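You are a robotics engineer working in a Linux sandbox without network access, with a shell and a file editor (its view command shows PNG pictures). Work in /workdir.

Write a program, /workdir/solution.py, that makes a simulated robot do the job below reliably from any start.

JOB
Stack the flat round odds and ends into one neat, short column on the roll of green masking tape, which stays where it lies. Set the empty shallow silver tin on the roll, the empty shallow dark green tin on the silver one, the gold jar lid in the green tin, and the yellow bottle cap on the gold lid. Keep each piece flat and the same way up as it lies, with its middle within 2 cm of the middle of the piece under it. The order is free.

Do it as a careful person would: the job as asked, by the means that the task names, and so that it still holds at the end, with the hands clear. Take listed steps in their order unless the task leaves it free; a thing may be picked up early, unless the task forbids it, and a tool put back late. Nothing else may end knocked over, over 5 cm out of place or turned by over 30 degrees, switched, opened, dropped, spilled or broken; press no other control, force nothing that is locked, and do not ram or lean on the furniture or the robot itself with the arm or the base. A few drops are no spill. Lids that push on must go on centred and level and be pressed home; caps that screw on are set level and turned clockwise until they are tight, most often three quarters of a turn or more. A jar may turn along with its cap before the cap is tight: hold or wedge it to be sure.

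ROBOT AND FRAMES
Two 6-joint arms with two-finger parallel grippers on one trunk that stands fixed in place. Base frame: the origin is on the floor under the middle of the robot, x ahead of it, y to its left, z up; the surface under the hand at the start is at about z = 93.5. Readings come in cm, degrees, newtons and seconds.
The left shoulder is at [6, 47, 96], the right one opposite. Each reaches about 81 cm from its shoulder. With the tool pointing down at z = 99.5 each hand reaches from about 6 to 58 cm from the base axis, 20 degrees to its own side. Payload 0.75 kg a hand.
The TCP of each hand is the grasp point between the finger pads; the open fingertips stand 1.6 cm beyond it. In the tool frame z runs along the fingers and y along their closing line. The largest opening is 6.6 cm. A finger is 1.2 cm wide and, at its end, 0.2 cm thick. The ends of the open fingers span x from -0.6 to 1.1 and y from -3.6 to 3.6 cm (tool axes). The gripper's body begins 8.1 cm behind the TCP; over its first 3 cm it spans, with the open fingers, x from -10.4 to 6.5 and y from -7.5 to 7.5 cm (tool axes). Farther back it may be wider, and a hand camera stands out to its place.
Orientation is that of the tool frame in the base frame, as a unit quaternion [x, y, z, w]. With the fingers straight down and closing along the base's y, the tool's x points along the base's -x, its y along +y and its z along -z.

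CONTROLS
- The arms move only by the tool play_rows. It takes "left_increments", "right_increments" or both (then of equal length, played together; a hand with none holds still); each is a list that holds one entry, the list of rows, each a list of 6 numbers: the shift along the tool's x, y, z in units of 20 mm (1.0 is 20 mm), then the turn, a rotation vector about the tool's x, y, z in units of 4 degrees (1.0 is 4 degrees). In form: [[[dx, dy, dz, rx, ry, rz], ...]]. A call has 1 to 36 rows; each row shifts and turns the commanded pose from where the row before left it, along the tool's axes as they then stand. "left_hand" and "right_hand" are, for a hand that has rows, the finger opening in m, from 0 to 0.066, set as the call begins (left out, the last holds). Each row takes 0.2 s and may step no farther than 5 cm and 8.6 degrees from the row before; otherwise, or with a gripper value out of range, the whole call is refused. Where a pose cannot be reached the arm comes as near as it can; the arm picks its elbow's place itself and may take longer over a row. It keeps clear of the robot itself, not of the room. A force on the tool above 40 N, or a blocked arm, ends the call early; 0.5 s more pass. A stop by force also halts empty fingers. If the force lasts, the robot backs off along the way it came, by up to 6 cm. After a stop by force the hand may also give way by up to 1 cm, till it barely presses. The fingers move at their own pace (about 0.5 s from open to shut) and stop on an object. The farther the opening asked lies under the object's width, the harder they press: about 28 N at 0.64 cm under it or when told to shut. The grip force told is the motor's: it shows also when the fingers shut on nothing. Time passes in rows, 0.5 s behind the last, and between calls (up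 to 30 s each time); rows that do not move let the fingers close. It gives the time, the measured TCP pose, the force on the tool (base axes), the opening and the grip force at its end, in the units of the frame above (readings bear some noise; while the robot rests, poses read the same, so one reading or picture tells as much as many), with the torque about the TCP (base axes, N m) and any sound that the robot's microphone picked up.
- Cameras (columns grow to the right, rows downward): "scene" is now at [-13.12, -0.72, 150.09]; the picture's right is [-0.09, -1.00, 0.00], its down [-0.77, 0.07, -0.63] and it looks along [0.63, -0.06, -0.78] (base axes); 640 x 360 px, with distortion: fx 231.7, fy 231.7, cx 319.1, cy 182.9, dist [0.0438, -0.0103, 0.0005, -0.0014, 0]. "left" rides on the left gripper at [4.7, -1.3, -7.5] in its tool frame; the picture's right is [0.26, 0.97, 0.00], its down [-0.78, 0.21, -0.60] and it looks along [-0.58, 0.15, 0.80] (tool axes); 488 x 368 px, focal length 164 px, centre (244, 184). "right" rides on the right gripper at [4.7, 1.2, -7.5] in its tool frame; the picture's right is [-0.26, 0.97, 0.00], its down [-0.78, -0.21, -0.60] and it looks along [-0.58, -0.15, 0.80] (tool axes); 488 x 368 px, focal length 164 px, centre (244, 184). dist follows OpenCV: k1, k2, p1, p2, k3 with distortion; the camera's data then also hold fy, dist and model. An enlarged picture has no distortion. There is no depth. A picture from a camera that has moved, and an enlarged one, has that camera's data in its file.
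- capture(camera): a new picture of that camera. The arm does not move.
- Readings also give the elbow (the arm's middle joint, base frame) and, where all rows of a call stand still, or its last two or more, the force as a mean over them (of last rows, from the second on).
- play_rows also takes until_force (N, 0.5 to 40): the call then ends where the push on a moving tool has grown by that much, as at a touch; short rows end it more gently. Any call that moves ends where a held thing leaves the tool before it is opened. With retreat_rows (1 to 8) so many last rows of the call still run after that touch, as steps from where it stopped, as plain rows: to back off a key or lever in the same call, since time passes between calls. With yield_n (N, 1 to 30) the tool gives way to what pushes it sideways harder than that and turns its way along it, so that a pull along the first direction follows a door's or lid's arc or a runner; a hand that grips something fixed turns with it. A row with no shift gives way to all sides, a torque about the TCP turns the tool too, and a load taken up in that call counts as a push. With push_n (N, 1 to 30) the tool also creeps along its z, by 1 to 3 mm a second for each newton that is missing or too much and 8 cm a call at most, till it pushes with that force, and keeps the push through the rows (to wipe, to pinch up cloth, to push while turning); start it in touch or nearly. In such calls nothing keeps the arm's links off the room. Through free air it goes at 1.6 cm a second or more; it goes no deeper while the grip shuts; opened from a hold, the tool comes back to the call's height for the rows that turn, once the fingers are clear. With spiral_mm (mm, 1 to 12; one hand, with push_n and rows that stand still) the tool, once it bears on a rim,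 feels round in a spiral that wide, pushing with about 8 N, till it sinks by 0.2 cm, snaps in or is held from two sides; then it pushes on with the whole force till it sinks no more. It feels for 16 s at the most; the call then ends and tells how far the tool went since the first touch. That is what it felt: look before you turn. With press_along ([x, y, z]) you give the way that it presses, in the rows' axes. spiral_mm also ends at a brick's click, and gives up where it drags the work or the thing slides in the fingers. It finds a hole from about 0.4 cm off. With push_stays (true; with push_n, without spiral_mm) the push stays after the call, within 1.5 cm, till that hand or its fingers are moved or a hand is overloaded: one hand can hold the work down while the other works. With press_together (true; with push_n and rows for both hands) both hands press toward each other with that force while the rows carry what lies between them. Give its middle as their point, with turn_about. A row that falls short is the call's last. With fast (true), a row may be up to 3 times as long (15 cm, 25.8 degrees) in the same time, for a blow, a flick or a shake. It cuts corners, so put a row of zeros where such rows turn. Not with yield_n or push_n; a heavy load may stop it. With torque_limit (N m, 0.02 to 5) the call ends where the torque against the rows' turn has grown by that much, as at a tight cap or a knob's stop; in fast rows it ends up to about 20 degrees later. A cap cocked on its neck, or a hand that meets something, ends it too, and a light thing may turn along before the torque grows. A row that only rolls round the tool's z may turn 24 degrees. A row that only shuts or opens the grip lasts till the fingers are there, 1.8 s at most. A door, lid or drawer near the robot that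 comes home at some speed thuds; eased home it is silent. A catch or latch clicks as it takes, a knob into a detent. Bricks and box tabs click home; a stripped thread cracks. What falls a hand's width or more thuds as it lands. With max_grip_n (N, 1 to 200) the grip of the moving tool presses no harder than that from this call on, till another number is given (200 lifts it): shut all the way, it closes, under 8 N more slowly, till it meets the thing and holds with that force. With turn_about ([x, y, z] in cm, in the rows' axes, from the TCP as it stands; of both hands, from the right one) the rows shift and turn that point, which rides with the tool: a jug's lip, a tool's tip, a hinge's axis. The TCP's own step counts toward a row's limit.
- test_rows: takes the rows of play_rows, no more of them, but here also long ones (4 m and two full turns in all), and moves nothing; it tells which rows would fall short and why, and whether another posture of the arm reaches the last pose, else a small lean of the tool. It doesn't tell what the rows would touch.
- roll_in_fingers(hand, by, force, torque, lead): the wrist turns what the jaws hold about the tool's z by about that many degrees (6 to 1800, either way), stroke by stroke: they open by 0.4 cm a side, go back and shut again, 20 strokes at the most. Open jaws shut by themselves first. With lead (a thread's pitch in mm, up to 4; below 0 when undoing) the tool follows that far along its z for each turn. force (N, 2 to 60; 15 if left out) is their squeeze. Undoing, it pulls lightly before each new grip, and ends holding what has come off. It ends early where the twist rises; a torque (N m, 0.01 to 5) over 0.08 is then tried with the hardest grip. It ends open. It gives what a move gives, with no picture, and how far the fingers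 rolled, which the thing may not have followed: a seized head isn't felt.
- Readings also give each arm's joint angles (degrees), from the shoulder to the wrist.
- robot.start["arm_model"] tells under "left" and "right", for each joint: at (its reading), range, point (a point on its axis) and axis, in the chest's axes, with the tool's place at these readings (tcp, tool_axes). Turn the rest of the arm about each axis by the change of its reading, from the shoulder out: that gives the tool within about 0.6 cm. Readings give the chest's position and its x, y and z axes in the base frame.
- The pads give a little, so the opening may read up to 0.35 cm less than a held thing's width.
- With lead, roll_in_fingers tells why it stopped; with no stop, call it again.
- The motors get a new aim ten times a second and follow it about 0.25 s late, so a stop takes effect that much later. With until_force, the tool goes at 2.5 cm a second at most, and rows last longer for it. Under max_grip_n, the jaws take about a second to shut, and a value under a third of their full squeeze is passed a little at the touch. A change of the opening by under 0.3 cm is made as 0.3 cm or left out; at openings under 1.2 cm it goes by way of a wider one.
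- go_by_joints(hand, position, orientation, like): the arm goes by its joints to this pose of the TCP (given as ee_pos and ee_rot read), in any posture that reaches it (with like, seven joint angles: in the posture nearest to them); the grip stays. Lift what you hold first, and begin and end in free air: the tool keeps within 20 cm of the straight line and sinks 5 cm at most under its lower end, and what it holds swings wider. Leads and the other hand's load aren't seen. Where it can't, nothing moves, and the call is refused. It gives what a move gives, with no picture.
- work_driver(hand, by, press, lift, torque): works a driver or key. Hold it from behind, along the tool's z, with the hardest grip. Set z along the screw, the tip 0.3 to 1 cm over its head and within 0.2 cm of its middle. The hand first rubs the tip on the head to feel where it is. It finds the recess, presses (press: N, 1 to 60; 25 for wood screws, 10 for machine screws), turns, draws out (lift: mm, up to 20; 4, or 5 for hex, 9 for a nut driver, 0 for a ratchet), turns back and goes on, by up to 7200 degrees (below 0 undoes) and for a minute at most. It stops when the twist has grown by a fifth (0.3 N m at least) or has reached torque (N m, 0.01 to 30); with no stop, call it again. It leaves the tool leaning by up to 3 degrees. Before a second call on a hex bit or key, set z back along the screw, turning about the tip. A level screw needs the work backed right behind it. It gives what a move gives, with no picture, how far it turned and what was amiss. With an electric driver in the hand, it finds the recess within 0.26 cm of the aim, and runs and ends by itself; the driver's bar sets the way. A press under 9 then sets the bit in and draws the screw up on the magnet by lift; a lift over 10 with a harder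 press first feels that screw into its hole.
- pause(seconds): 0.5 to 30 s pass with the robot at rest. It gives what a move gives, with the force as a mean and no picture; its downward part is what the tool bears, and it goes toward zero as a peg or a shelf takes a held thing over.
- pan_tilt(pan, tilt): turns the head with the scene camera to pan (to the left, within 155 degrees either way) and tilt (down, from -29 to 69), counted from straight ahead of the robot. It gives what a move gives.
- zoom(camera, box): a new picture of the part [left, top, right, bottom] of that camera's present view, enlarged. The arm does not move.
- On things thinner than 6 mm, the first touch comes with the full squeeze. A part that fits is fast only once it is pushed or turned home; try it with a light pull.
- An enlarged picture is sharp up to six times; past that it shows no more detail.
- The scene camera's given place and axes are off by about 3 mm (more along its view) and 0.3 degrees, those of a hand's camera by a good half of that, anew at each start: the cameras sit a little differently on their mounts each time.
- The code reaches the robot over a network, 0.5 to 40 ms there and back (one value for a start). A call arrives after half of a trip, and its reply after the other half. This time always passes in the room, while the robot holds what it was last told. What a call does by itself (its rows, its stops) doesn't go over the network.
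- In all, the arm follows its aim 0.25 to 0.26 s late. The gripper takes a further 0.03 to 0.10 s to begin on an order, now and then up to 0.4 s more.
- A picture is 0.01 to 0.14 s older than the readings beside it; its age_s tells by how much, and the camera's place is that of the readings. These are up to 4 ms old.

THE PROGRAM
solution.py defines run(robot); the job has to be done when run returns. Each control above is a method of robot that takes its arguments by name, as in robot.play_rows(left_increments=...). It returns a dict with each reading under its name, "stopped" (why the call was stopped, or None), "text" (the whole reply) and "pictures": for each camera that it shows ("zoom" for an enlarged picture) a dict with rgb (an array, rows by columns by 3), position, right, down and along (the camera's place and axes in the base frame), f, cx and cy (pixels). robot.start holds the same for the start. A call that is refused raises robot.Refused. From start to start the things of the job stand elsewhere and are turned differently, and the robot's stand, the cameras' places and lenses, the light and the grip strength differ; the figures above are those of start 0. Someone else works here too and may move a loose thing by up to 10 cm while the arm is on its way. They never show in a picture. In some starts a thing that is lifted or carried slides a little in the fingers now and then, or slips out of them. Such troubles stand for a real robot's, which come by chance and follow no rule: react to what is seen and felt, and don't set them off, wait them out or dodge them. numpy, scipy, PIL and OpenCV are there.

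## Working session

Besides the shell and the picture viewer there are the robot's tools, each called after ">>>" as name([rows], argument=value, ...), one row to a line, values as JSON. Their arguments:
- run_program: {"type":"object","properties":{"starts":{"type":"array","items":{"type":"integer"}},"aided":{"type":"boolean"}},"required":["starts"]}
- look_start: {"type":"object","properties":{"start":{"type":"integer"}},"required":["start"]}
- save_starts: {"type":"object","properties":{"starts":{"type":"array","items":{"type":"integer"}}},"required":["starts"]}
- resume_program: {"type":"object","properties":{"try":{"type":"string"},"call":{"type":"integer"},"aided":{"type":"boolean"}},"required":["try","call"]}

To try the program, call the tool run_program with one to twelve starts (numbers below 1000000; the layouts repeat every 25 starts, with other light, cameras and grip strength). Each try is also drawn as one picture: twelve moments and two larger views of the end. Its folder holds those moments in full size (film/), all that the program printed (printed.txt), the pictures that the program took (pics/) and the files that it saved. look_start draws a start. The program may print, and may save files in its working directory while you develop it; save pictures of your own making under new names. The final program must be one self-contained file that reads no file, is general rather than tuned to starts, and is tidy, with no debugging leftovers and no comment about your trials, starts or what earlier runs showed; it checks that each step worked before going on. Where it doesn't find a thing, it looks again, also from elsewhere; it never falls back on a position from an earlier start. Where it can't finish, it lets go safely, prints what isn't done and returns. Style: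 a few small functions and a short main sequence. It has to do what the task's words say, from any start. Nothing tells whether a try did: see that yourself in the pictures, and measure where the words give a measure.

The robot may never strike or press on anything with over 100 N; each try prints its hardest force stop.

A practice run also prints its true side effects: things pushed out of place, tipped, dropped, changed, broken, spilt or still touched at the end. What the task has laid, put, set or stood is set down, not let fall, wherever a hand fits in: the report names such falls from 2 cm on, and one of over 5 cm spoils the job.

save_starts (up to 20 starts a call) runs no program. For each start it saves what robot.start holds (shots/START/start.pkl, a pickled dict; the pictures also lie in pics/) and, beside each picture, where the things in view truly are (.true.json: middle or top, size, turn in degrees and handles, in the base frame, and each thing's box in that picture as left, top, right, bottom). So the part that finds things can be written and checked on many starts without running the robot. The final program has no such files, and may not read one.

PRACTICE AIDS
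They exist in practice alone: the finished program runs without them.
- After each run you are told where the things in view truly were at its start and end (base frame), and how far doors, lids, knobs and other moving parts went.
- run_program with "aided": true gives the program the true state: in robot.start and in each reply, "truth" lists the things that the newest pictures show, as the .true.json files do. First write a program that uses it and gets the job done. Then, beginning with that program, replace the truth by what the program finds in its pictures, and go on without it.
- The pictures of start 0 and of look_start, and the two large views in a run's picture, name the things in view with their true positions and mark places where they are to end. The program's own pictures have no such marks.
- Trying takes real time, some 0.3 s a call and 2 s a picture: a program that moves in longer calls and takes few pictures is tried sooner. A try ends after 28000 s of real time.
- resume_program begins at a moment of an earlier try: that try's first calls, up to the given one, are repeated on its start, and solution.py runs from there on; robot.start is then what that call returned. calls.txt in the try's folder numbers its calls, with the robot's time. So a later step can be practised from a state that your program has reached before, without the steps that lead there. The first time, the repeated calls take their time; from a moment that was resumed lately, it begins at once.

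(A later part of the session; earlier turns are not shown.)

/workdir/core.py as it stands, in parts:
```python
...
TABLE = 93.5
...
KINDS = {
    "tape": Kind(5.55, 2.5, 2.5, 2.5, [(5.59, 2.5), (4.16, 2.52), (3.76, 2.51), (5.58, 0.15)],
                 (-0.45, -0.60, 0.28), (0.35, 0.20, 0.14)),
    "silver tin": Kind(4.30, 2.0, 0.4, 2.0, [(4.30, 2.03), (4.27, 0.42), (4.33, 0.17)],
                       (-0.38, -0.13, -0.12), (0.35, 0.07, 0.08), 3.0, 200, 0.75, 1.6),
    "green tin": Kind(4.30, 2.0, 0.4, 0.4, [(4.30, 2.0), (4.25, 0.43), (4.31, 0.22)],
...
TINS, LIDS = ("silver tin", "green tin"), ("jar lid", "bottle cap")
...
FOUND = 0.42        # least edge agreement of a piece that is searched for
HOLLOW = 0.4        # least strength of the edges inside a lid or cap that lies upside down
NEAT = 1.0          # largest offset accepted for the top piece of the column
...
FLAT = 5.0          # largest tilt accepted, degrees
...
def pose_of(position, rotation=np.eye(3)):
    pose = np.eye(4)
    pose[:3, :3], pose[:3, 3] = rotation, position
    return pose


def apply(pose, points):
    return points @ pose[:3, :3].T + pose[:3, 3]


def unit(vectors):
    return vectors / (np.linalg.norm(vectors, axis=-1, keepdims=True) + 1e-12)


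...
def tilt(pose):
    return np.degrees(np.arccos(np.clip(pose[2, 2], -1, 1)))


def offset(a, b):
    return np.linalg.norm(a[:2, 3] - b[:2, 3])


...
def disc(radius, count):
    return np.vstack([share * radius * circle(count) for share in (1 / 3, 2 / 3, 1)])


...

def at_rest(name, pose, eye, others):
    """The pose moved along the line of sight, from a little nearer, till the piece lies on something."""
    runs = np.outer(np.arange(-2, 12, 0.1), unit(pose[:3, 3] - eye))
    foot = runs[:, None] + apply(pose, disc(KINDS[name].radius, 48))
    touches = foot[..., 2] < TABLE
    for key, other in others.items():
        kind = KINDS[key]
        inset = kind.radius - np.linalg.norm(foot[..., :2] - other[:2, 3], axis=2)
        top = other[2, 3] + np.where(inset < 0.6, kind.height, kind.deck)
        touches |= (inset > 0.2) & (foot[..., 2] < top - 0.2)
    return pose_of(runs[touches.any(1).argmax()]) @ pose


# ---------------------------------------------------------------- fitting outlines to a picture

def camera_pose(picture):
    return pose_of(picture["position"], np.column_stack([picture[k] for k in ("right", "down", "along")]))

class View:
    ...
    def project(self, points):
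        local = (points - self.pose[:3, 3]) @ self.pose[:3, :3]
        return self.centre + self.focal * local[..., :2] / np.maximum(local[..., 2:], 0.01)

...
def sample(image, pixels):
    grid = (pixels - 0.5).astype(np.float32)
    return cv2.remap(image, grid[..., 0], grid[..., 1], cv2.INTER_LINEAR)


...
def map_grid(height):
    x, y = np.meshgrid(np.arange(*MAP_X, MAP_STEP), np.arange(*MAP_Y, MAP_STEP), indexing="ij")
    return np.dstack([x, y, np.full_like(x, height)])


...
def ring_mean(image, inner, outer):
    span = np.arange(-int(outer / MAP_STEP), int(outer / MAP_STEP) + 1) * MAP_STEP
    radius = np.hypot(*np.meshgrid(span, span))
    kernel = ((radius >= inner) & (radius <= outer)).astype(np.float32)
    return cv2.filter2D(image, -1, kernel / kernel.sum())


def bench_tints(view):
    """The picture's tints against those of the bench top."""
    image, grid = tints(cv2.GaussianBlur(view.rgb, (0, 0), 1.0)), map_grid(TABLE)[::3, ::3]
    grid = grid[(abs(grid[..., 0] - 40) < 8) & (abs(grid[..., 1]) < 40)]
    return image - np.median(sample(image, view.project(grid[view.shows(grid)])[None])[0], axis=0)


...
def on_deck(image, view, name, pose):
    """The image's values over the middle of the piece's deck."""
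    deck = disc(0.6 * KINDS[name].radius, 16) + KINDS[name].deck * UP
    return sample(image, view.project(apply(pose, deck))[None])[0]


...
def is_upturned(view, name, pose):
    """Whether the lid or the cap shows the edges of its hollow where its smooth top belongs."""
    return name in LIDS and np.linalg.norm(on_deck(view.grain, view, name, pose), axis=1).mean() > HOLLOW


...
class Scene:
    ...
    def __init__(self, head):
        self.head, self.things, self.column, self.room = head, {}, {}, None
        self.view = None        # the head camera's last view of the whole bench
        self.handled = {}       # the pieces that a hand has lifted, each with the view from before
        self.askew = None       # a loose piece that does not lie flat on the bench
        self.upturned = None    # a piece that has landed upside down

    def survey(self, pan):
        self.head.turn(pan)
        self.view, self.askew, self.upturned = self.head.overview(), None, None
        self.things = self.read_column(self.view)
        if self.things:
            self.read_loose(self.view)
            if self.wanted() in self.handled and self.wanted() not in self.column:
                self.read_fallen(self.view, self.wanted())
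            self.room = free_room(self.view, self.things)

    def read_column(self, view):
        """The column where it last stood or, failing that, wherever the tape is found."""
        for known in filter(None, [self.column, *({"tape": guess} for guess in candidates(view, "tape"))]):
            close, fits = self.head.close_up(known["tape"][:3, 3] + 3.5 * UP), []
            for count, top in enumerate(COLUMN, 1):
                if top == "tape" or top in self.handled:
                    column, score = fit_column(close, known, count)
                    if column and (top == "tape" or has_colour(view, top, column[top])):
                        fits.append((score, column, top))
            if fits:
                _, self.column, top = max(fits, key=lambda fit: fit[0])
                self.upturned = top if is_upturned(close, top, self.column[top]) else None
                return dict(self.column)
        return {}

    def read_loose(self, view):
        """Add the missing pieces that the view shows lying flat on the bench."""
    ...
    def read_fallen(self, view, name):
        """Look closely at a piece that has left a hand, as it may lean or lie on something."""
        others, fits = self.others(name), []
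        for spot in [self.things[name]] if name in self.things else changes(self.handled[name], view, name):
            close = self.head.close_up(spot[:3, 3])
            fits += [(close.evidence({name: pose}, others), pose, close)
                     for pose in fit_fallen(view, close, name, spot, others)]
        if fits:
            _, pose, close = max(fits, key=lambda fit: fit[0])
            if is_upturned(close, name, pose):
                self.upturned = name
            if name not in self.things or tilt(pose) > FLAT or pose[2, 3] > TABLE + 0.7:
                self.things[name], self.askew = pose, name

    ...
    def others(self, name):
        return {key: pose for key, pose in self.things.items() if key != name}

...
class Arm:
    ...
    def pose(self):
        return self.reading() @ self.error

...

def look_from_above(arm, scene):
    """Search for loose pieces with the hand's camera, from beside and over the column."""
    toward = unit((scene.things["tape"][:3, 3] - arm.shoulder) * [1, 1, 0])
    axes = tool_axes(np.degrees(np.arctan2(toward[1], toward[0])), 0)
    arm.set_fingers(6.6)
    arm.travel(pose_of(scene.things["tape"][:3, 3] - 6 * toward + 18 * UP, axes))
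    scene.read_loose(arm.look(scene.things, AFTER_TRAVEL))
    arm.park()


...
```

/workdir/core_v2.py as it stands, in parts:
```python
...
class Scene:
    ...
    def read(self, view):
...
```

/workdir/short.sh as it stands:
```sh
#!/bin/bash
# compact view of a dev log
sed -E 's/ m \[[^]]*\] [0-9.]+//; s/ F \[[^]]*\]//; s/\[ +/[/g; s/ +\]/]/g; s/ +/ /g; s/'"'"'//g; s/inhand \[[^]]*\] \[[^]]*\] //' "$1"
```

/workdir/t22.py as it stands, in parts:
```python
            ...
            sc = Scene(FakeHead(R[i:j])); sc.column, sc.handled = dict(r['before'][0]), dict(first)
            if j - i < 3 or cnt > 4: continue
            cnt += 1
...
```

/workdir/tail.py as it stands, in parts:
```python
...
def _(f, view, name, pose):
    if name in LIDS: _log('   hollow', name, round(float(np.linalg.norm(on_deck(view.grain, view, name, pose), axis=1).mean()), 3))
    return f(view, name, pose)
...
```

View /workdir/m.png

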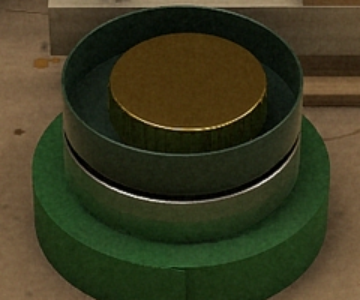

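```bash
cd /workdir && python3 - <<'EOF'
s = open('core.py').read()
def rep(a, b):
    global s
    assert s.count(a) == 1, (s.count(a), a)
    s = s.replace(a, b)
rep('''    return name in LIDS and np.linalg.norm(on_deck(view.grain, view, name, pose), axis=1).mean() > HOLLOW
''', '''    edges = on_deck(cv2.GaussianBlur(view.grain, (0, 0), 3.0), view, name, pose)
    return name in LIDS and np.linalg.norm(edges, axis=1).mean() > HOLLOW
''')
rep('HOLLOW = 0.4        #', 'HOLLOW = 0.16       #')
rep('''                self.upturned = top if is_upturned(close, top, self.column[top]) else None
''', '''                if set(self.handled) <= set(self.column) and is_upturned(close, top, self.column[top]):
                    self.upturned = top
''')
rep('''        self.view = None        # the head camera's last view of the whole bench
''', '''        self.view = None        # the head camera's last view of the whole bench
        self.last_seen = {}     # poses that also take in pieces which another now covers
''')
rep('''            self.read_loose(self.view)
''', '''            self.read_loose(self.view)
            self.last_seen.update(self.things)
''')
rep('''        others, fits = self.others(name), []
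        for spot in [self.things[name]]''', '''        others, fits = {key: pose for key, pose in self.last_seen.items() if key != name}, []
        for spot in [self.things[name]]''')
open('core.py', 'w').write(s)
t = open('tail.py').read()
t = t.replace("on_deck(view.grain, view, name, pose)", "on_deck(cv2.GaussianBlur(view.grain, (0, 0), 3.0), view, name, pose)")
open('tail.py', 'w').write(t)
EOF
python3 mkfault.py "{6: [('drop','silver','tape',(-3,6,6)), ('drop','silver','lid',(0.5,0.5,4.5)), ('drop','silver','tape',(-0.5,2.5,4.5))],
 7: [('drop','lid','tape',(-7,1,6.5)), ('drop','lid','green',(-2.2,2,4))],
 3: [('drop','silver','lid',(-1,2.5,4.5)), ('drop','green','cap',(0.3,-0.5,4)), ('drop','cap','lid',(-1.3,0.8,1.5))],
 17: [('drop','silver','tape',(0,10,6)), ('drop','silver','tape',(1,5.5,4.2)), ('drop','cap','lid',(-2.8,1.5,2.5))]}" && echo ok
```

```text
ok
```

>>> run_program(starts=[6,7,3,17], aided=true)

```text
start 6: the program ran to its end; ended at 335 s after 241 calls; force stops 0; side effects: none; picture: runs/019_start6/film.png
truly, at the start (base frame, cm): tin of key leads middle [47.8, 21.6, 94.5], turned -49.0 degrees; masking tape middle [52.0, 0.0, 94.7], turned -90.0 degrees; green tin middle [48.1, -26.5, 94.5], turned -47.0 degrees; lid middle [43.0, 8.0, 94.2], turned -90.0 degrees; lid middle [43.0, -8.0, 94.1], turned -90.0 degrees; polishing rag middle [46.2, 54.5, 93.8], its own corners [[35.1, 63.2, 93.8], [37.8, 43.5, 94.1], [57.3, 46.1, 93.9], [55.0, 65.4, 93.8]], 100% lying open; loose bare key middle [60.5, -17.3, 97.3], turned -90.0 degrees; loose bare key middle [63.8, -17.3, 97.3], turned -90.0 degrees; key cradle middle [63.8, -18.5, 95.1], turned -90.0 degrees; sanding block middle [65.0, 48.0, 95.0], turned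 -10.0 degrees; loose bare key middle [67.1, -17.3, 97.3], turned -90.0 degrees; safety goggles middle [75.6, 91.0, 99.7], turned -70.0 degrees
truly, at the end (base frame, cm): tin of key leads middle [52.1, -0.1, 97.0], turned -89.0 degrees; masking tape middle [52.0, 0.0, 94.7], turned -90.0 degrees; green tin middle [52.2, 0.1, 99.0], turned -33.0 degrees; lid middle [52.4, 0.1, 99.1], turned -69.0 degrees; lid middle [52.7, 0.1, 100.5], turned -88.0 degrees; polishing rag middle [46.2, 54.5, 93.8], its own corners [[35.1, 63.2, 93.8], [37.8, 43.5, 94.1], [57.3, 46.1, 93.9], [55.0, 65.4, 93.8]], 100% lying open; sanding block middle [65.0, 48.0, 95.0], turned -10.0 degrees; white keytop middle [70.0, -50.0, 95.6], turned -90.0 degrees; white keytop middle [70.0, -53.5, 95.6], turned -90.0 degrees; white keytop middle [70.0, -57.0, 95.6], turned -90.0 degrees
truly, parts that move: glue pot switch turns from -14 (shut) to 14 (open) degrees: -14 at the start, -14 to -14 on the way, -14 at the end; kitchen scale tare button slides from 0 (shut) to 2 (open) mm: -0 at the start, -0 to -0 on the way, -0 at the end
Looking again: slipped
Looking again: slipped
Looking again: slipped
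The column is complete.

start 7: the program ran to its end; ended at 290 s after 228 calls; force stops 0; side effects: glue jar/cap was dropped, not set down; picture: runs/019_start7/film.png
truly, at the start (base frame, cm): tin of key leads middle [43.9, 15.5, 94.5], turned 61.0 degrees; masking tape middle [47.0, -15.0, 94.7], turned -90.0 degrees; green tin middle [37.4, -33.2, 94.5], turned 26.0 degrees; lid middle [38.0, -7.0, 94.2], turned -90.0 degrees; lid middle [38.0, -23.0, 94.1], turned -90.0 degrees; loose bare key middle [55.5, -32.3, 97.3], turned -90.0 degrees; loose bare key middle [58.8, -32.3, 97.3], turned -90.0 degrees; key cradle middle [58.8, -33.5, 95.1], turned -90.0 degrees; loose bare key middle [62.1, -32.3, 97.3], turned -90.0 degrees; glue pot switch middle [66.4, -21.7, 98.2], turned to -14.0 degrees (shut -14.0, open 14.0); kitchen scale tare button middle [58.4, 7.5, 95.4], slid to -0.0 (shut 0.0, open 0.2); mixing cup middle [62.0, -4.0, 97.8], turned -90.0 degrees; electric glue pot middle [75.7, -20.0, 99.7], turned -90.0 degrees; polishing rag middle [41.2, 39.5, 93.8], its own corners [[30.1, 48.2, 93.8], [32.8, 28.5, 94.1], [52.3, 31.1, 93.9], [49.9, 50.4, 93.8]], 100% lying open; white keytop middle [65.0, -65.0, 95.6], turned -90.0 degrees; glue pot liner middle [77.5, -20.0, 105.6], turned -90.0 degrees
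truly, at the end (base frame, cm): tin of key leads middle [47.3, -14.9, 97.0], turned 17.0 degrees; masking tape middle [47.0, -15.0, 94.7], turned -90.0 degrees; green tin middle [47.5, -15.1, 99.0], turned 38.0 degrees; lid middle [42.0, -6.5, 94.2], turned 110.0 degrees; lid middle [38.0, -23.0, 94.1], turned -90.0 degrees; polishing rag middle [41.2, 39.5, 93.8], its own corners [[30.1, 48.2, 93.8], [32.8, 28.5, 94.1], [52.3, 31.1, 93.9], [49.9, 50.4, 93.8]], 100% lying open; loose bare key middle [55.5, -32.3, 97.3], turned -90.0 degrees; loose bare key middle [58.8, -32.3, 97.3], turned -90.0 degrees; key cradle middle [58.8, -33.5, 95.1], turned -90.0 degrees; sanding block middle [60.0, 33.0, 95.0], turned -10.0 degrees; loose bare key middle [62.1, -32.3, 97.3], turned -90.0 degrees; white keytop middle [65.0, -65.0, 95.6], turned -90.0 degrees; white keytop middle [65.0, -68.5, 95.6], turned -90.0 degrees
truly, parts that move: glue pot switch turns from -14 (shut) to 14 (open) degrees: -14 at the start, -14 to -14 on the way, -14 at the end; kitchen scale tare button slides from 0 (shut) to 2 (open) mm: -0 at the start, -0 to -0 on the way, -0 at the end
Looking again: the silver tin has been moved
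Looking again: slipped
Looking again: slipped
Looking again: the jar lid lies upside down
Looking again: the jar lid lies upside down
Looking again: the jar lid lies upside down
Looking again: the jar lid lies upside down
Looking again: the jar lid lies upside down
Looking again: the jar lid lies upside down
Looking again: the jar lid lies upside down
Looking again: the jar lid lies upside down
Not done: the column is not right from the jar lid up.

start 3: the program ran to its end; ended at 338 s after 238 calls; force stops 0; side effects: none; picture: runs/019_start3/film.png
truly, at the start (base frame, cm): tin of key leads middle [48.6, 39.7, 94.5], turned 108.0 degrees; masking tape middle [47.0, 15.0, 94.7], turned -90.0 degrees; green tin middle [45.5, -14.8, 94.5], turned -163.0 degrees; lid middle [38.0, 23.0, 94.2], turned -90.0 degrees; lid middle [38.0, 7.0, 94.1], turned -90.0 degrees; polishing rag middle [41.2, 69.5, 93.8], its own corners [[30.1, 78.2, 93.8], [32.8, 58.5, 94.1], [52.3, 61.1, 93.9], [49.9, 80.5, 93.8]], 100% lying open; white keytop middle [65.0, -45.5, 95.6], turned -90.0 degrees; white keytop middle [65.0, -49.0, 95.6], turned -90.0 degrees; white keytop middle [65.0, -42.0, 95.6], turned -90.0 degrees; white keytop middle [65.0, -52.5, 95.6], turned -90.0 degrees; white keytop middle [65.0, -38.5, 95.6], turned -90.0 degrees; white keytop middle [65.0, -56.0, 95.6], turned -90.0 degrees; white keytop middle [65.0, -59.5, 95.6], turned -90.0 degrees; white keytop middle [65.0, -35.0, 95.6], turned -90.0 degrees; keytop rack middle [64.7, -49.0, 95.0], turned -90.0 degrees; white keytop middle [65.0, -63.0, 95.6], turned -90.0 degrees
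truly, at the end (base frame, cm): tin of key leads middle [47.0, 14.9, 97.0], turned 88.0 degrees; masking tape middle [47.0, 15.0, 94.7], turned -90.0 degrees; green tin middle [46.6, 15.3, 99.0], turned -126.0 degrees; lid middle [46.4, 15.5, 99.1], turned -91.0 degrees; lid middle [46.1, 15.6, 100.5], turned -83.0 degrees; polishing rag middle [41.2, 69.5, 93.8], its own corners [[30.1, 78.2, 93.8], [32.8, 58.5, 94.1], [52.3, 61.1, 93.9], [49.9, 80.5, 93.8]], 100% lying open; kitchen scale tare button middle [58.4, 37.5, 95.4], slid to -0.0 (shut 0.0, open 0.2); white keytop middle [65.0, -45.5, 95.6], turned -90.0 degrees; white keytop middle [65.0, -49.0, 95.6], turned -90.0 degrees; white keytop middle [65.0, -42.0, 95.6], turned -90.0 degrees; white keytop middle [65.0, -52.5, 95.6], turned -90.0 degrees; white keytop middle [65.0, -38.5, 95.6], turned -90.0 degrees; white keytop middle [65.0, -56.0, 95.6], turned -90.0 degrees; sanding block middle [60.0, 63.0, 95.0], turned -10.0 degrees; white keytop middle [65.0, -59.5, 95.6], turned -90.0 degrees; white keytop middle [65.0, -35.0, 95.6], turned -90.0 degrees
truly, parts that move: kitchen scale tare button slides from 0 (shut) to 2 (open) mm: -0 at the start, -0 to -0 on the way, -0 at the end; glue pot switch turns from -14 (shut) to 14 (open) degrees: -14 at the start, -14 to -14 on the way, -14 at the end
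Looking again: the silver tin is not where it was
Looking again: slipped
Looking again: slipped
Looking again: slipped
Looking again: something is in the way of the left hand
The column is complete.

start 17: the program ran to its end; ended at 368 s after 281 calls; force stops 0; side effects: none; picture: runs/019_start17/film.png
truly, at the start (base frame, cm): tin of key leads middle [35.4, 43.6, 94.5], turned -136.0 degrees; masking tape middle [47.0, 20.0, 94.7], turned -90.0 degrees; green tin middle [32.9, 2.7, 94.5], turned -94.0 degrees; lid middle [38.0, 28.0, 94.2], turned -90.0 degrees; lid middle [38.0, 12.0, 94.1], turned -90.0 degrees; kitchen scale tare button middle [58.4, 42.5, 95.4], slid to -0.0 (shut 0.0, open 0.2); mixing cup middle [62.0, 31.0, 97.8], turned -90.0 degrees; kitchen scale middle [67.0, 48.0, 94.4], turned -90.0 degrees; white keytop middle [65.0, -47.5, 95.6], turned -90.0 degrees; white keytop middle [65.0, -44.0, 95.6], turned -90.0 degrees; white keytop middle [65.0, -51.0, 95.6], turned -90.0 degrees; white keytop middle [65.0, -40.5, 95.6], turned -90.0 degrees; white keytop middle [65.0, -54.5, 95.6], turned -90.0 degrees; white keytop middle [65.0, -37.0, 95.6], turned -90.0 degrees; polishing rag middle [41.2, 74.5, 93.8], its own corners [[30.1, 83.2, 93.8], [32.8, 63.5, 94.1], [52.3, 66.1, 93.9], [49.9, 85.5, 93.8]], 100% lying open; white keytop middle [65.0, -58.0, 95.6], turned -90.0 degrees
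truly, at the end (base frame, cm): tin of key leads middle [46.8, 19.9, 97.0], turned 171.0 degrees; masking tape middle [47.0, 20.0, 94.7], turned -90.0 degrees; green tin middle [47.1, 20.1, 99.0], turned -69.0 degrees; lid middle [47.0, 20.1, 99.1], turned -93.0 degrees; lid middle [47.1, 20.2, 100.5], turned -88.0 degrees; polishing rag middle [41.2, 74.5, 93.8], its own corners [[30.1, 83.2, 93.8], [32.8, 63.5, 94.1], [52.3, 66.1, 93.9], [49.9, 85.5, 93.8]], 100% lying open; white keytop middle [65.0, -47.5, 95.6], turned -90.0 degrees; white keytop middle [65.0, -44.0, 95.6], turned -90.0 degrees; white keytop middle [65.0, -51.0, 95.6], turned -90.0 degrees; white keytop middle [65.0, -40.5, 95.6], turned -90.0 degrees; white keytop middle [65.0, -54.5, 95.6], turned -90.0 degrees; mixing cup middle [62.0, 31.0, 97.8], turned -90.0 degrees; white keytop middle [65.0, -37.0, 95.6], turned -90.0 degrees; white keytop middle [65.0, -58.0, 95.6], turned -90.0 degrees; white keytop middle [65.0, -33.5, 95.6], turned -90.0 degrees; keytop rack middle [64.7, -44.0, 95.0], turned -90.0 degrees
truly, parts that move: kitchen scale tare button slides from 0 (shut) to 2 (open) mm: -0 at the start, -0 to -0 on the way, -0 at the end; glue pot switch turns from -14 (shut) to 14 (open) degrees: -14 at the start, -14 to -14 on the way, -14 at the end
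Looking again: slipped
Looking again: the fingers missed the silver tin
Looking again: slipped
Looking again: the left arm stopped: stopped in row 16 (left hand): the held thing left the tool; the commanded pose is now the measured one
Looking again: slipped
The column is complete.
```

```bash
cd /workdir && ./short.sh runs/019_start17/dev.txt | awk '/FAULT/,0' | grep -vE "colour|travel|ease|from above" | sed -E 's/tape \[[^]]*\] t0 //; s/tape: \([^)]*\),? ?//; s/[a-z]+: \(\[[^]]* 94\.[125]\], 0\),? ?//g; s/ put .*//; s/ E \[[^]]*\] \[[^]]*\]//; s/(green|lid|cap) \[[^]]* 93.5\] t0 [0-9.]+//g' | cut -c1-170 | head -64
```

```text
FAULT (drop, silver, tape, (0, 10, 6))
 nudge#24 [0.63 -0.34 -2.01] -> err [0.04 -0.06 0.12] [-0.49 -1.11 -0.33] lag [-0.2 0.08 -0.53]
 fingers#25 [1.65] -> 1.67 0.1 moved [0.04 0.04 0.]
 fingers#27 [0] -> 0.0 26.0 moved [-0.01 -0.04 0.16]
RETRY slipped
 fingers#28 [0 200] -> 0.0 25.7 moved [-0. 0. 0.07]
survey#36 stacked 1 wants silver tin askew silver tin 0.81 silver [43.89 28.69 95.85] t2 0.50   
 truth {}
PLAN silver tin left cost 5 take [45.94 32.5 98.21] [-25.8 8.09]
 fingers#37 [3.] -> 3.0 0.0 moved [-0.23 0.13 0.02]
 has_moved False 0.35
 look#40 {tape: 0.77, lid: 0.7, cap: 0.57} 
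 nudge#41 [2.44 1.93 -5.6] -> err [-0.11 -0.13 -0.12] [0.28 -0.02 -0.44] lag [-0.05 -0.05 -0.12]
 look#42 {tape: 0.8, silver: 0.35} 
 nudge#43 [0.16 0.05 -0.81] -> err [0.06 0. 0.06] [0.08 -0.34 -0.2] lag [0.01 -0.03 -0.06]
 look#44 {tape: 0.83, silver: 0.32} 
 nudge#45 [0.05 -0.18 -1.48] -> err [-0.01 0.03 -0.11] [-0.24 0.04 0.26] lag [-0.01 0. -0.17]
 look#46 {tape: 0.83, silver: 0.32} 
 nudge#47 [-0.07 -0.01 -0.27] -> err [0.02 0.1 0.06] [-0.12 -0.53 -0.05] lag [0.01 0.1 -0.12]
 fingers#48 [0 200] -> 0.0 25.5 moved [0. -0.02 0.03]
RETRY the fingers missed the silver tin
 fingers#49 [0 200] -> 0.0 26.2 moved [0. -0.01 -0.01]
survey#57 stacked 1 wants silver tin askew 0.81 silver [45.89 30.45 93.5] t0 0.64   
 truth {}
PLAN silver tin left cost 5 take [47.62 34.36 95.96] [-22.57 10.]
 fingers#58 [3.] -> 3.0 0.0 moved [-0.21 0.09 -0.03]
 has_moved False 0.47
 look#61 {tape: 0.77, silver: 0.48} 
 nudge#62 [0.68 -0.28 -2.86] -> err [-0.03 -0.04 -0.16] [-0.03 0.4 -0.03] lag [-0.11 0.08 -0.41]
 look#63 {tape: 0.82, silver: 0.51} 
 nudge#64 [0.04 0.08 -0.89] -> err [0.12 -0.18 0.33] [0.15 -0.41 -0.21] lag [0.01 -0.11 -0.07]
 nudge#65 [-0.12 0.18 -0.33] -> err [-0.04 0.01 -0.15] [-0.13 -0.11 -0.24] lag [-0.02 -0.1 -0.23]
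 look#66 {tape: 0.68, silver: 0.58} 
 nudge#67 [0.07 -0. -1.42] -> err [-0.01 0.05 0.13] [-0.18 0.16 0.07] lag [-0.05 -0.03 -0.11]
 nudge#68 [0.01 -0.05 -0.13] -> err [-0.03 0.03 0.01] [-0.21 0.05 0.07] lag [-0.08 0. -0.1]
 look#69 {tape: 0.46, silver: 0.6} 
 nudge#70 [-0.02 -0.07 -0.32] -> err [0.15 0.15 -0.03] [0.08 0.06 0.07] lag [0.07 0.16 -0.12]
 nudge#71 [-0.15 -0.15 0.] -> err [-0.06 -0.04 -0.24] [0.11 0.17 0.07] lag [0.01 0.12 -0.36]
 fingers#72 [0 200] -> 0.3 32.9 moved [-0. 0.01 -0.01]
 look#74 {tape: 0.81, silver: 0.65} HELD [45.48 30.81 95.44] tilt 0.5 w 0.3 true ([46.4, 31.0, 96.5], 1)
FAULT (drop, silver, tape, (1, 5.5, 4.2))
 nudge#76 [0.23 -0.3 -2.74] -> err [-0.14 -0.03 0.04] [-0.05 -0.27 0.13] lag [-0.06 0.15 -0.15]
 fingers#77 [1.8] -> 1.79 0.1 moved [-0.05 0.02 -0.2]
 fingers#79 [0] -> 0.0 25.7 moved [0.01 0.02 0.14]
RETRY slipped
 fingers#80 [0 200] -> 0.0 25.4 moved [0.01 0.02 0.1]
survey#88 stacked 1 wants silver tin askew silver tin 0.82 silver [47.3 25.19 95.79] t1 0.66   
 truth {silver: ([48.0, 25.2, 97.0], 0), }
PLAN silver tin left cost 6 take [49.42 28.93 98.21] [-27.87 9.38]
 fingers#89 [3.] -> 3.0 0.0 moved [-0.16 0.11 -0.06]
 has_moved False 0.57
 look#92 {tape: 0.49} 
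 nudge#93 [0.31 -0.18 -4.54] -> err [-0.02 -0.03 0.1] [0.15 -0.38 -0.05] lag [-0.02 0.04 -0.07]
 look#94 {tape: 0.81, silver: 0.6} 
 nudge#95 [0.01 0.03 -1.08] -> err [-0. -0.04 0.02] [-0.05 0.17 0.1] lag [-0.02 0. -0.06]
 look#96 {tape: 0.73, silver: 0.59} 
 nudge#97 [-0.01 0.02 -1.5] -> err [-0.03 -0. 0.04] [0.01 0.21 0.26] lag [-0.06 0.01 -0.02]
 look#98 {tape: 0.65, silver: 0.58} 
 nudge#99 [-0.01 -0.01 -0.39] -> err [0. -0.02 -0.18] [-0.04 0.58 -0.25] lag [-0.05 -0.02 -0.2]
 fingers#100 [0 200] -> 0.15 32.7 moved [-0.02 0.03 -0.07]
 look#102 {tape: 0.73, silver: 0.57} HELD [46.6 25.47 97.97] tilt 0.8 w 0.15 true ([47.6, 25.6, 99.0], 1)
 look#104 {tape: 0.79, cap: 0.57, silver: 0.66} HELD [45.9 19.99 100.16] tilt 2.4 w 0.15 true ([46.7, 20.0, 101.1], 3)
 nudge#105 [0.32 -0.13 -2.85] -> err [0.23 0.04 0.43] [-0.23 -0.57 -0.15] lag [0.02 0.13 -0.13]
 nudge#106 [-0.23 -0.04 -0.43] -> err [-0. -0.04 -0.02] [-0. 0.09 -0.13] lag [0.01 0.09 -0.16]
```

```bash
cd /workdir && ./short.sh runs/019_start17/dev.txt | awk '/nudge#106/,/survey#1[2-9]/' | grep -vE "colour|ease|from above" | sed -E 's/tape \[[^]]*\] t0 //; s/tape: \([^)]*\),? ?//; s/ E \[[^]]*\] \[[^]]*\]//; s/(green|lid|cap) \[[^]]* 93.5\] t0 [0-9.]+//g' | cut -c1-170 | head -24; ./short.sh runs/019_start17/dev.txt | grep -B12 -A6 "STOP" | grep -vE "colour|nudge" | sed -E 's/tape \[[^]]*\] t0 //; s/tape: \([^)]*\),? ?//; s/ E \[[^]]*\] \[[^]]*\]//; s/[a-z]+: \(\[[^]]* 94\.[125]\], 0\),? ?//g' | cut -c1-200; python3 - <<'EOF'
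import cv2, numpy as np
a = cv2.imread('/workdir/runs/019_start17/d036.jpg'); b = cv2.imread('/workdir/runs/019_start17/d035.jpg'); c = cv2.imread('/workdir/runs/019_start17/d042.jpg')
cv2.imwrite('/workdir/m.png', np.hstack([b[100:620, 340:940], cv2.resize(c, (690, 520))]))
EOF
```

```text
 nudge#106 [-0.23 -0.04 -0.43] -> err [-0. -0.04 -0.02] [-0. 0.09 -0.13] lag [0.01 0.09 -0.16]
 look#107 {tape: 0.73, cap: 0.06, silver: 0.64} HELD [46.14 19.9 97.24] tilt 0.7 w 0.15 true ([47.0, 19.9, 98.2], 1)
 nudge#108 [0.01 0. -0.72] -> err [-0.04 -0.02 -0.11] [0.32 0.06 0.02] lag [-0.03 0.08 -0.26]
 look#109 {tape: 0.75, silver: 0.65} HELD [46.12 19.84 96.36] tilt 0.6 w 0.15 true ([46.9, 19.8, 97.3], 1)
 nudge#110 [0.03 0.08 -0.38] -> err [-0.05 -0.12 0.02] [0.24 0.32 0.06] lag [-0.09 -0.04 -0.25]
 nudge#111 [0.05 0.12 -0.25] -> err [-0.01 -0.13 0.23] [0.09 0.25 0.06] lag [-0.1 -0.17 -0.02]
 fingers#113 [1.79] -> 1.79 0.0 moved [-0.07 -0.06 -0.12]
 travel#114 goal [48.58 22.91 100.63] err [-0.31 0.2 0.49] lag [0.02 0.03 -2.51] stretch 7.3
 travel#115 goal [48.27 23.11 106.5] err [-0.3 0.13 0.6] lag [0.35 -0.21 -2.37] stretch 4.8
survey#121 stacked 2 wants green tin askew 0.77 silver [45.88 19.7 96.] t0 0.62   
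 look#129 {tape: 0.7, green: 0.66, cap: 0.68} 
 look#133 {tape: 0.7, green: 0.67, cap: 0.66} 
 look#136 {tape: 0.77, green: 0.65, cap: 0.6} 
 fingers#137 [0 200] -> 0.3 32.6 moved [-0.01 0.02 -0.02]
 travel#138 goal [35.83 4.73 97.7] err [-0.27 0.3 0.32] lag [-0.15 0.14 -2.82] stretch 7.3
 look#139 {tape: 0.71, cap: 0.68, green: 0.65} HELD [31.97 3.05 95.45] tilt 0.7 w 0.3 true ([32.7, 3.1, 96.4], 0)
 STOP 140 stopped in row 16 (left hand): the held thing left the tool; the commanded pose is now the measured one time_s: 184.6 | left_ee_pos: [48.37, 24.57, 103.29] | left_ee_rot: [0.333, 0.94, -0.02
RETRY the left arm stopped: stopped in row 16 (left hand): the held thing left the tool; the commanded pose is now the measured one
 fingers#141 [0 200] -> 0.0 25.6 moved [0. 0.01 0.01]
 travel#142 goal [47.84 23.23 106.5] err [-0.58 0.31 1.49] lag [0.07 -0.03 -1.43] stretch 6.4
survey#148 stacked 3 wants green tin askew 0.66 silver [46.08 19.74 96.] t0 0.75 green [44.9 20.25 98.] t0 0.71 lid [37.14 27.77 93.5] t0 0.80 cap [37.24 11.87 93.5] t0 0.79
 truth {silver: ([46.9, 19.9, 97.0], 0), green: ([45.8, 20.4, 99.0], 0), }
```

View /workdir/m.png

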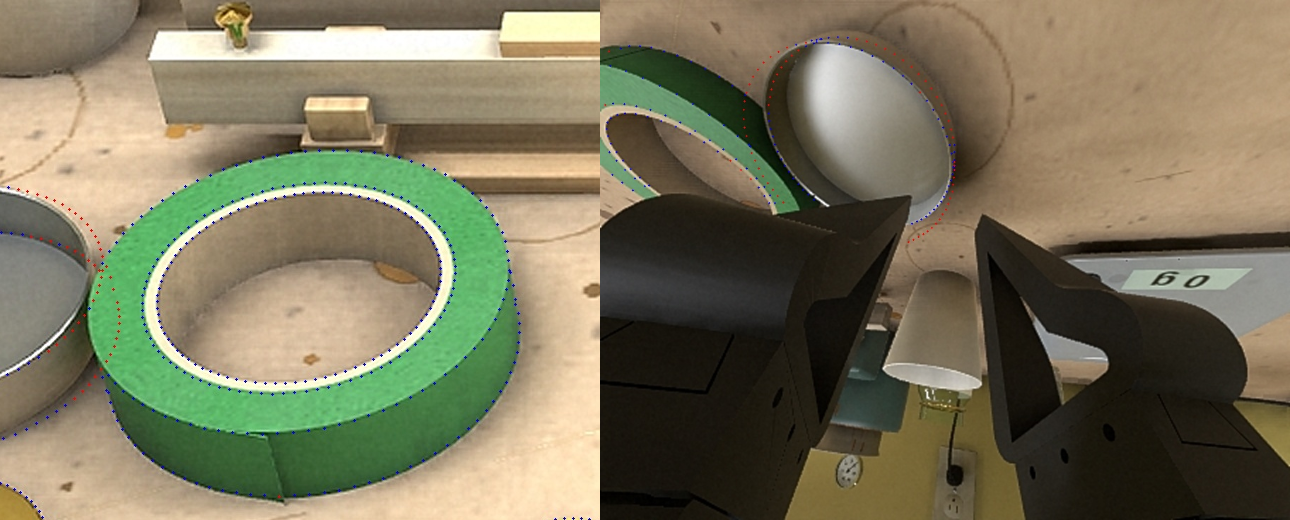

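```bash
cd /workdir && python3 - <<'EOF'
s = open('core.py').read()
def rep(a, b):
    global s
    assert s.count(a) == 1, (s.count(a), a)
    s = s.replace(a, b)
def between(a, b, new):
    global s
    i, j = s.index(a), s.index(b)
    s = s[:i] + new + s[j:]
between('def at_rest(', '# ---------------------------------------------------------------- fitting outlines', '''def at_rest(name, pose, eye, others):
    """The pose moved along the line of sight to the nearest place where the piece lies on something."""
    runs, ray = np.arange(-6, 14, 0.1), unit(pose[:3, 3] - eye)
    foot = np.outer(runs, ray)[:, None] + apply(pose, disc(KINDS[name].radius, 48))
    stops = [(foot[..., 2] < TABLE).any(1).argmax()]
    for key, other in others.items():
        kind = KINDS[key]
        inset = kind.radius - np.linalg.norm(foot[..., :2] - other[:2, 3], axis=2)
        top = other[2, 3] + np.where(inset < 0.6, kind.height, kind.deck)
        first = ((inset > 0.2) & (foot[..., 2] < top - 0.2)).any(1).argmax()
        balanced = tilt(pose) > FLAT or offset(pose_of(runs[first] * ray) @ pose, other) < kind.radius + 0.5
        if 0 < first < stops[0] and balanced:
            stops.append(first)
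    return pose_of(min(runs[stops], key=abs) * ray) @ pose


''')
open('core.py', 'w').write(s)
EOF
sed -i 's/if j - i < 3 or cnt > 4/if j - i < 3 or cnt > 3/; s/, .changes., np.array.*$/)/' t22.py && python3 t22.py runs/019_start17 runs/019_start3 runs/019_start6 runs/019_start7 runs/018_start2 runs/018_start11 runs/018_start21 runs/018_start13 runs/014_start0 runs/014_start4 runs/017_start9 runs/017_start7 | sed 's/array//; s/askew [a-z]* [a-z]* /askew /' | cut -c1-170
```

```text
runs/019_start17
   34 silver tin askew None up None (([46.33, 30.07, 94.5 ]), 0) truth [([47.3, 30.3, 94.5], 0)]
   55 silver tin askew None up None (([45.89, 30.45, 94.5 ]), 0) truth [([46.9, 30.7, 94.5], 0)]
   86 silver tin askew up None (([47.31, 25.19, 96.79]), 1) truth [([48.0, 25.2, 97.0], 0)]
runs/019_start3
   47 silver tin askew up None (([37.65, 26.96, 95.67]), 17) truth [([37.5, 27.2, 95.6], 17)]
   107 green tin askew up None (([36.05,  1.63, 95.26]), 11) truth [([36.1, 1.9, 95.2], 9)]
runs/019_start6
   35 silver tin askew up None (([49.37,  7.41, 96.31]), 12) truth [([49.1, 6.7, 96.6], 12)]
   66 silver tin askew None up None (([45.98,  9.4 , 94.5 ]), 0) truth [([44.5, 8.4, 96.0], 0)]
runs/019_start7
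   40 silver tin askew None up None (([43.  ,  2.97, 94.5 ]), 0) truth [([43.6, 2.9, 94.5], 0)]
   51 silver tin askew None up None (([44.06, 12.91, 94.5 ]), 0) truth [([44.6, 12.9, 94.5], 0)]
   150 jar lid askew up None (([ 39.72, -14.26,  95.74]), 31) truth [([40.2, -14.4, 95.7], 34)]
   178 jar lid askew None up jar lid (([41.48, -6.42, 94.25]), 0) truth [([42.0, -6.5, 94.2], 180)]
runs/018_start2
   33 silver tin askew up None (([41.08, 16.05, 95.52]), 14) truth [([41.5, 16.4, 95.5], 15)]
   61 silver tin askew up None (([44.78, 12.83, 95.94]), 21) truth [([45.2, 13.2, 95.9], 21)]
   92 silver tin askew up None (([45.38,  8.89, 96.82]), 0) truth [([45.5, 9.2, 97.0], 0)]
runs/018_start11
   110 green tin askew up None (([39.78, -7.18, 96.86]), 37) truth [([39.8, -7.2, 96.8], 37)]
   141 green tin askew up None (([ 35.74, -10.74,  95.36]), 12) truth [([35.7, -10.8, 95.3], 12)]
runs/018_start21
   33 silver tin askew up None (([43.16, 14.37, 95.41]), 14) truth [([42.8, 14.2, 95.5], 14)]
   64 silver tin askew up None (([42.06, 14.24, 95.63]), 17) truth [([41.8, 14.1, 95.7], 17)]
runs/018_start13
runs/014_start0
   33 silver tin askew up None (([44.83, 11.59, 96.33]), 27) truth [([44.2, 11.4, 96.3], 27)]
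   133 jar lid askew up None (([ 49.14,   8.08, 100.57]), 2) truth [([48.2, 7.9, 100.7], 0)]
runs/014_start4
   70 green tin askew up None (([35.25, -7.24, 95.6 ]), 15) truth [([35.1, -7.0, 95.6], 16)]
runs/017_start9
   69 green tin askew up None (([44.68, -6.12, 96.12]), 10) truth [([44.9, -5.2, 96.5], 10)]
runs/017_start7
   41 silver tin askew None up None (([43.16,  2.83, 94.5 ]), 0) truth [([43.7, 2.8, 94.5], 0)]
   142 jar lid askew up None (([ 39.69, -14.31,  95.54]), 30) truth [([40.0, -14.4, 95.7], 32)]
   157 jar lid askew up None (([ 39.58, -14.29,  95.66]), 30) truth [([40.0, -14.4, 95.7], 32)]
   180 jar lid askew up None (([ 38.87, -13.28,  95.33]), 25) truth [([39.2, -13.4, 95.5], 28)]
```

```bash
cd /workdir && awk 'length > 120 {print FILENAME": "FNR": "length}' core.py; python3 -m pyflakes core.py 2>/dev/null; python3 - <<'EOF'
import ast, re
s = open('/workdir/core.py').read(); t = ast.parse(s)
names = [n.name for n in ast.walk(t) if isinstance(n, (ast.FunctionDef, ast.ClassDef))] + re.findall(r'\b[A-Z][A-Z_]{2,}\b', s)
print('unused', {n for n in names if len(re.findall(r'\b' + n + r'\b', s)) < 2})
print(sorted(((n.end_lineno - n.lineno + 1, n.name) for n in ast.walk(t) if isinstance(n, ast.FunctionDef)), reverse=True)[:8])
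EOF
sed -n '/^def patches/,/^def free_room/p; /^def fit_fallen/,/    def has_moved/p' core.py
```

```text
core.py: 355: 124
core.py: 368: 121
unused {'INTER_LINEAR', 'MORPH_CLOSE'}
[(23, 'take'), (22, 'search'), (21, 'outline'), (19, 'fit_column'), (18, 'run'), (18, 'refine'), (16, 'put_down'), (16, 'best_grip')]
def patches(match, name):
    """The places where the map has a patch of the piece's size and shape; the clearest first."""
    radius = KINDS[name].radius
    scores = ring_mean(match, 4.3 if name == "tape" else 0, radius - 0.2) - 0.7 * ring_mean(match, radius + 1, radius + 2.5)
    peaks = np.argwhere((scores == cv2.dilate(scores, np.ones((21, 21)))) & (scores > 0.15))
    return [pose_of(map_grid(TABLE)[tuple(peak)]) for peak in sorted(peaks, key=lambda peak: -scores[tuple(peak)])[:4]]


def candidates(view, name):
    """Where on the bench the piece may lie, going by its colour."""
    match = np.exp(-0.5 * colour_miss(name, bench_tints(view)) ** 2) * (view.mask == 0)
    return patches(sample(match, view.project(map_grid(TABLE + KINDS[name].height))), name)


def changes(before, view, name):
    """Where on the bench the piece may lie, going by what has changed since an earlier view."""
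    old, new = (sample(bench_tints(each), each.project(map_grid(TABLE + KINDS[name].height))) for each in (before, view))
    return patches(1 - np.exp(-0.5 * (((new - old) / (0.25, 0.06, 0.09)) ** 2).sum(2)), name)


def free_room(view, things):
def fit_fallen(view, close, name, spot, others):
    """Poses, level or leaning, in which the piece may rest on the line of sight to the spot."""
    eye = view.pose[:3, 3]
    for lift in (0, 3, 6):
        pose = pose_of(spot[:3, 3] + lift * (eye - spot[:3, 3]) / (eye[2] - TABLE))
        for picture, shift, turn in ((view, 0.8, 15), (close, 0.5, 10), (close, 0.3, 5)):
            pose, _ = fit_piece(picture, name, pose, others, (shift, shift, 0), (turn, turn, 0))
            pose = at_rest(name, pose, eye, others)
        if close.agreement(name, pose, others) > FOUND:
            yield pose


class Scene:
    """The pieces' poses as last seen, which of them form the column, and the free room on the bench."""

    def __init__(self, head):
        self.head, self.things, self.column, self.room = head, {}, {}, None
        self.view = None        # the head camera's last view of the whole bench
        self.last_seen = {}     # poses that also take in pieces which another now covers
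        self.handled = {}       # the pieces that a hand has lifted, each with the view from before
        self.askew = None       # a loose piece that does not lie flat on the bench
        self.upturned = None    # a piece that has landed upside down

    def survey(self, pan):
        self.head.turn(pan)
        self.view, self.askew, self.upturned = self.head.overview(), None, None
        self.things = self.read_column(self.view)
        if self.things:
            self.read_loose(self.view)
            self.last_seen.update(self.things)
            if self.wanted() in self.handled and self.wanted() not in self.column:
                self.read_fallen(self.view, self.wanted())
            self.room = free_room(self.view, self.things)

    def read_column(self, view):
        """The column where it last stood or, failing that, wherever the tape is found."""
        for known in filter(None, [self.column, *({"tape": guess} for guess in candidates(view, "tape"))]):
            close, fits = self.head.close_up(known["tape"][:3, 3] + 3.5 * UP), []
            for count, top in enumerate(COLUMN, 1):
                if top == "tape" or top in self.handled:
                    column, score = fit_column(close, known, count)
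                    if column and (top == "tape" or has_colour(view, top, column[top])):
                        fits.append((score, column, top))
            if fits:
                _, self.column, top = max(fits, key=lambda fit: fit[0])
                if set(self.handled) <= set(self.column) and is_upturned(close, top, self.column[top]):
                    self.upturned = top
                return dict(self.column)
        return {}

    def read_loose(self, view):
        """Add the missing pieces that the view shows lying flat on the bench."""
        for name in [name for name in COLUMN if name not in self.things]:
            fits = [fit_piece(view, name, guess, self.things, (0.8, 0.8, 0), 0) for guess in candidates(view, name)
                    if all(offset(guess, pose) > KINDS[key].radius for key, pose in self.things.items())]
            pose, agreement = max(fits, key=lambda fit: fit[1], default=(None, 0))
            if agreement > FOUND:
                self.things[name] = pose

    def read_fallen(self, view, name):
        """Look closely at a piece that has left a hand, as it may lean or lie on something."""
        others, fits = {key: pose for key, pose in self.last_seen.items() if key != name}, []
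        for spot in [self.things[name]] if name in self.things else changes(self.handled[name], view, name):
            close = self.head.close_up(spot[:3, 3])
            fits += [(close.evidence({name: pose}, others), pose, close)
                     for pose in fit_fallen(view, close, name, spot, others)]
        if fits:
            _, pose, close = max(fits, key=lambda fit: fit[0])
            if is_upturned(close, name, pose):
                self.upturned = name
            if name not in self.things or tilt(pose) > FLAT or pose[2, 3] > TABLE + 0.7:
                self.things[name], self.askew = pose, name

    def has_moved(self, name):
```

```bash
cd /workdir && python3 - <<'EOF'
s = open('core.py').read()
def rep(a, b):
    global s
    assert s.count(a) == 1, (s.count(a), a)
    s = s.replace(a, b)
rep('''    scores = ring_mean(match, 4.3 if name == "tape" else 0, radius - 0.2) - 0.7 * ring_mean(match, radius + 1, radius + 2.5)
''', '''    inside = ring_mean(match, 4.3 if name == "tape" else 0, radius - 0.2)
    scores = inside - 0.7 * ring_mean(match, radius + 1.0, radius + 2.5)
''')
rep('''    old, new = (sample(bench_tints(each), each.project(map_grid(TABLE + KINDS[name].height))) for each in (before, view))
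''', '''    grid = map_grid(TABLE + KINDS[name].height)
    old, new = (sample(bench_tints(each), each.project(grid)) for each in (before, view))
''')
rep('''        self.last_seen = {}     # poses that also take in pieces which another now covers
''', '''        self.last_seen = {}     # like things, but with the pieces that another now covers
''')
rep('''    """The pieces' poses as last seen, which of them form the column, and the free room on the bench."""
''', '''    """The poses of the pieces in view, which of them form the column, and the free room on the bench."""
''')
rep('''def look_from_above(arm, scene):''', '''# ---------------------------------------------------------------- the job

def look_from_above(arm, scene):''')
open('core.py', 'w').write(s)
EOF
cp core.py core_v5.py; cp core.py solution.py; python3 -c "import solution; print('ok')"; grep -nE "open\(|pickle|truth|start [0-9]|trial|debug" solution.py; wc -l solution.py
```

```text
ok
961 solution.py
```

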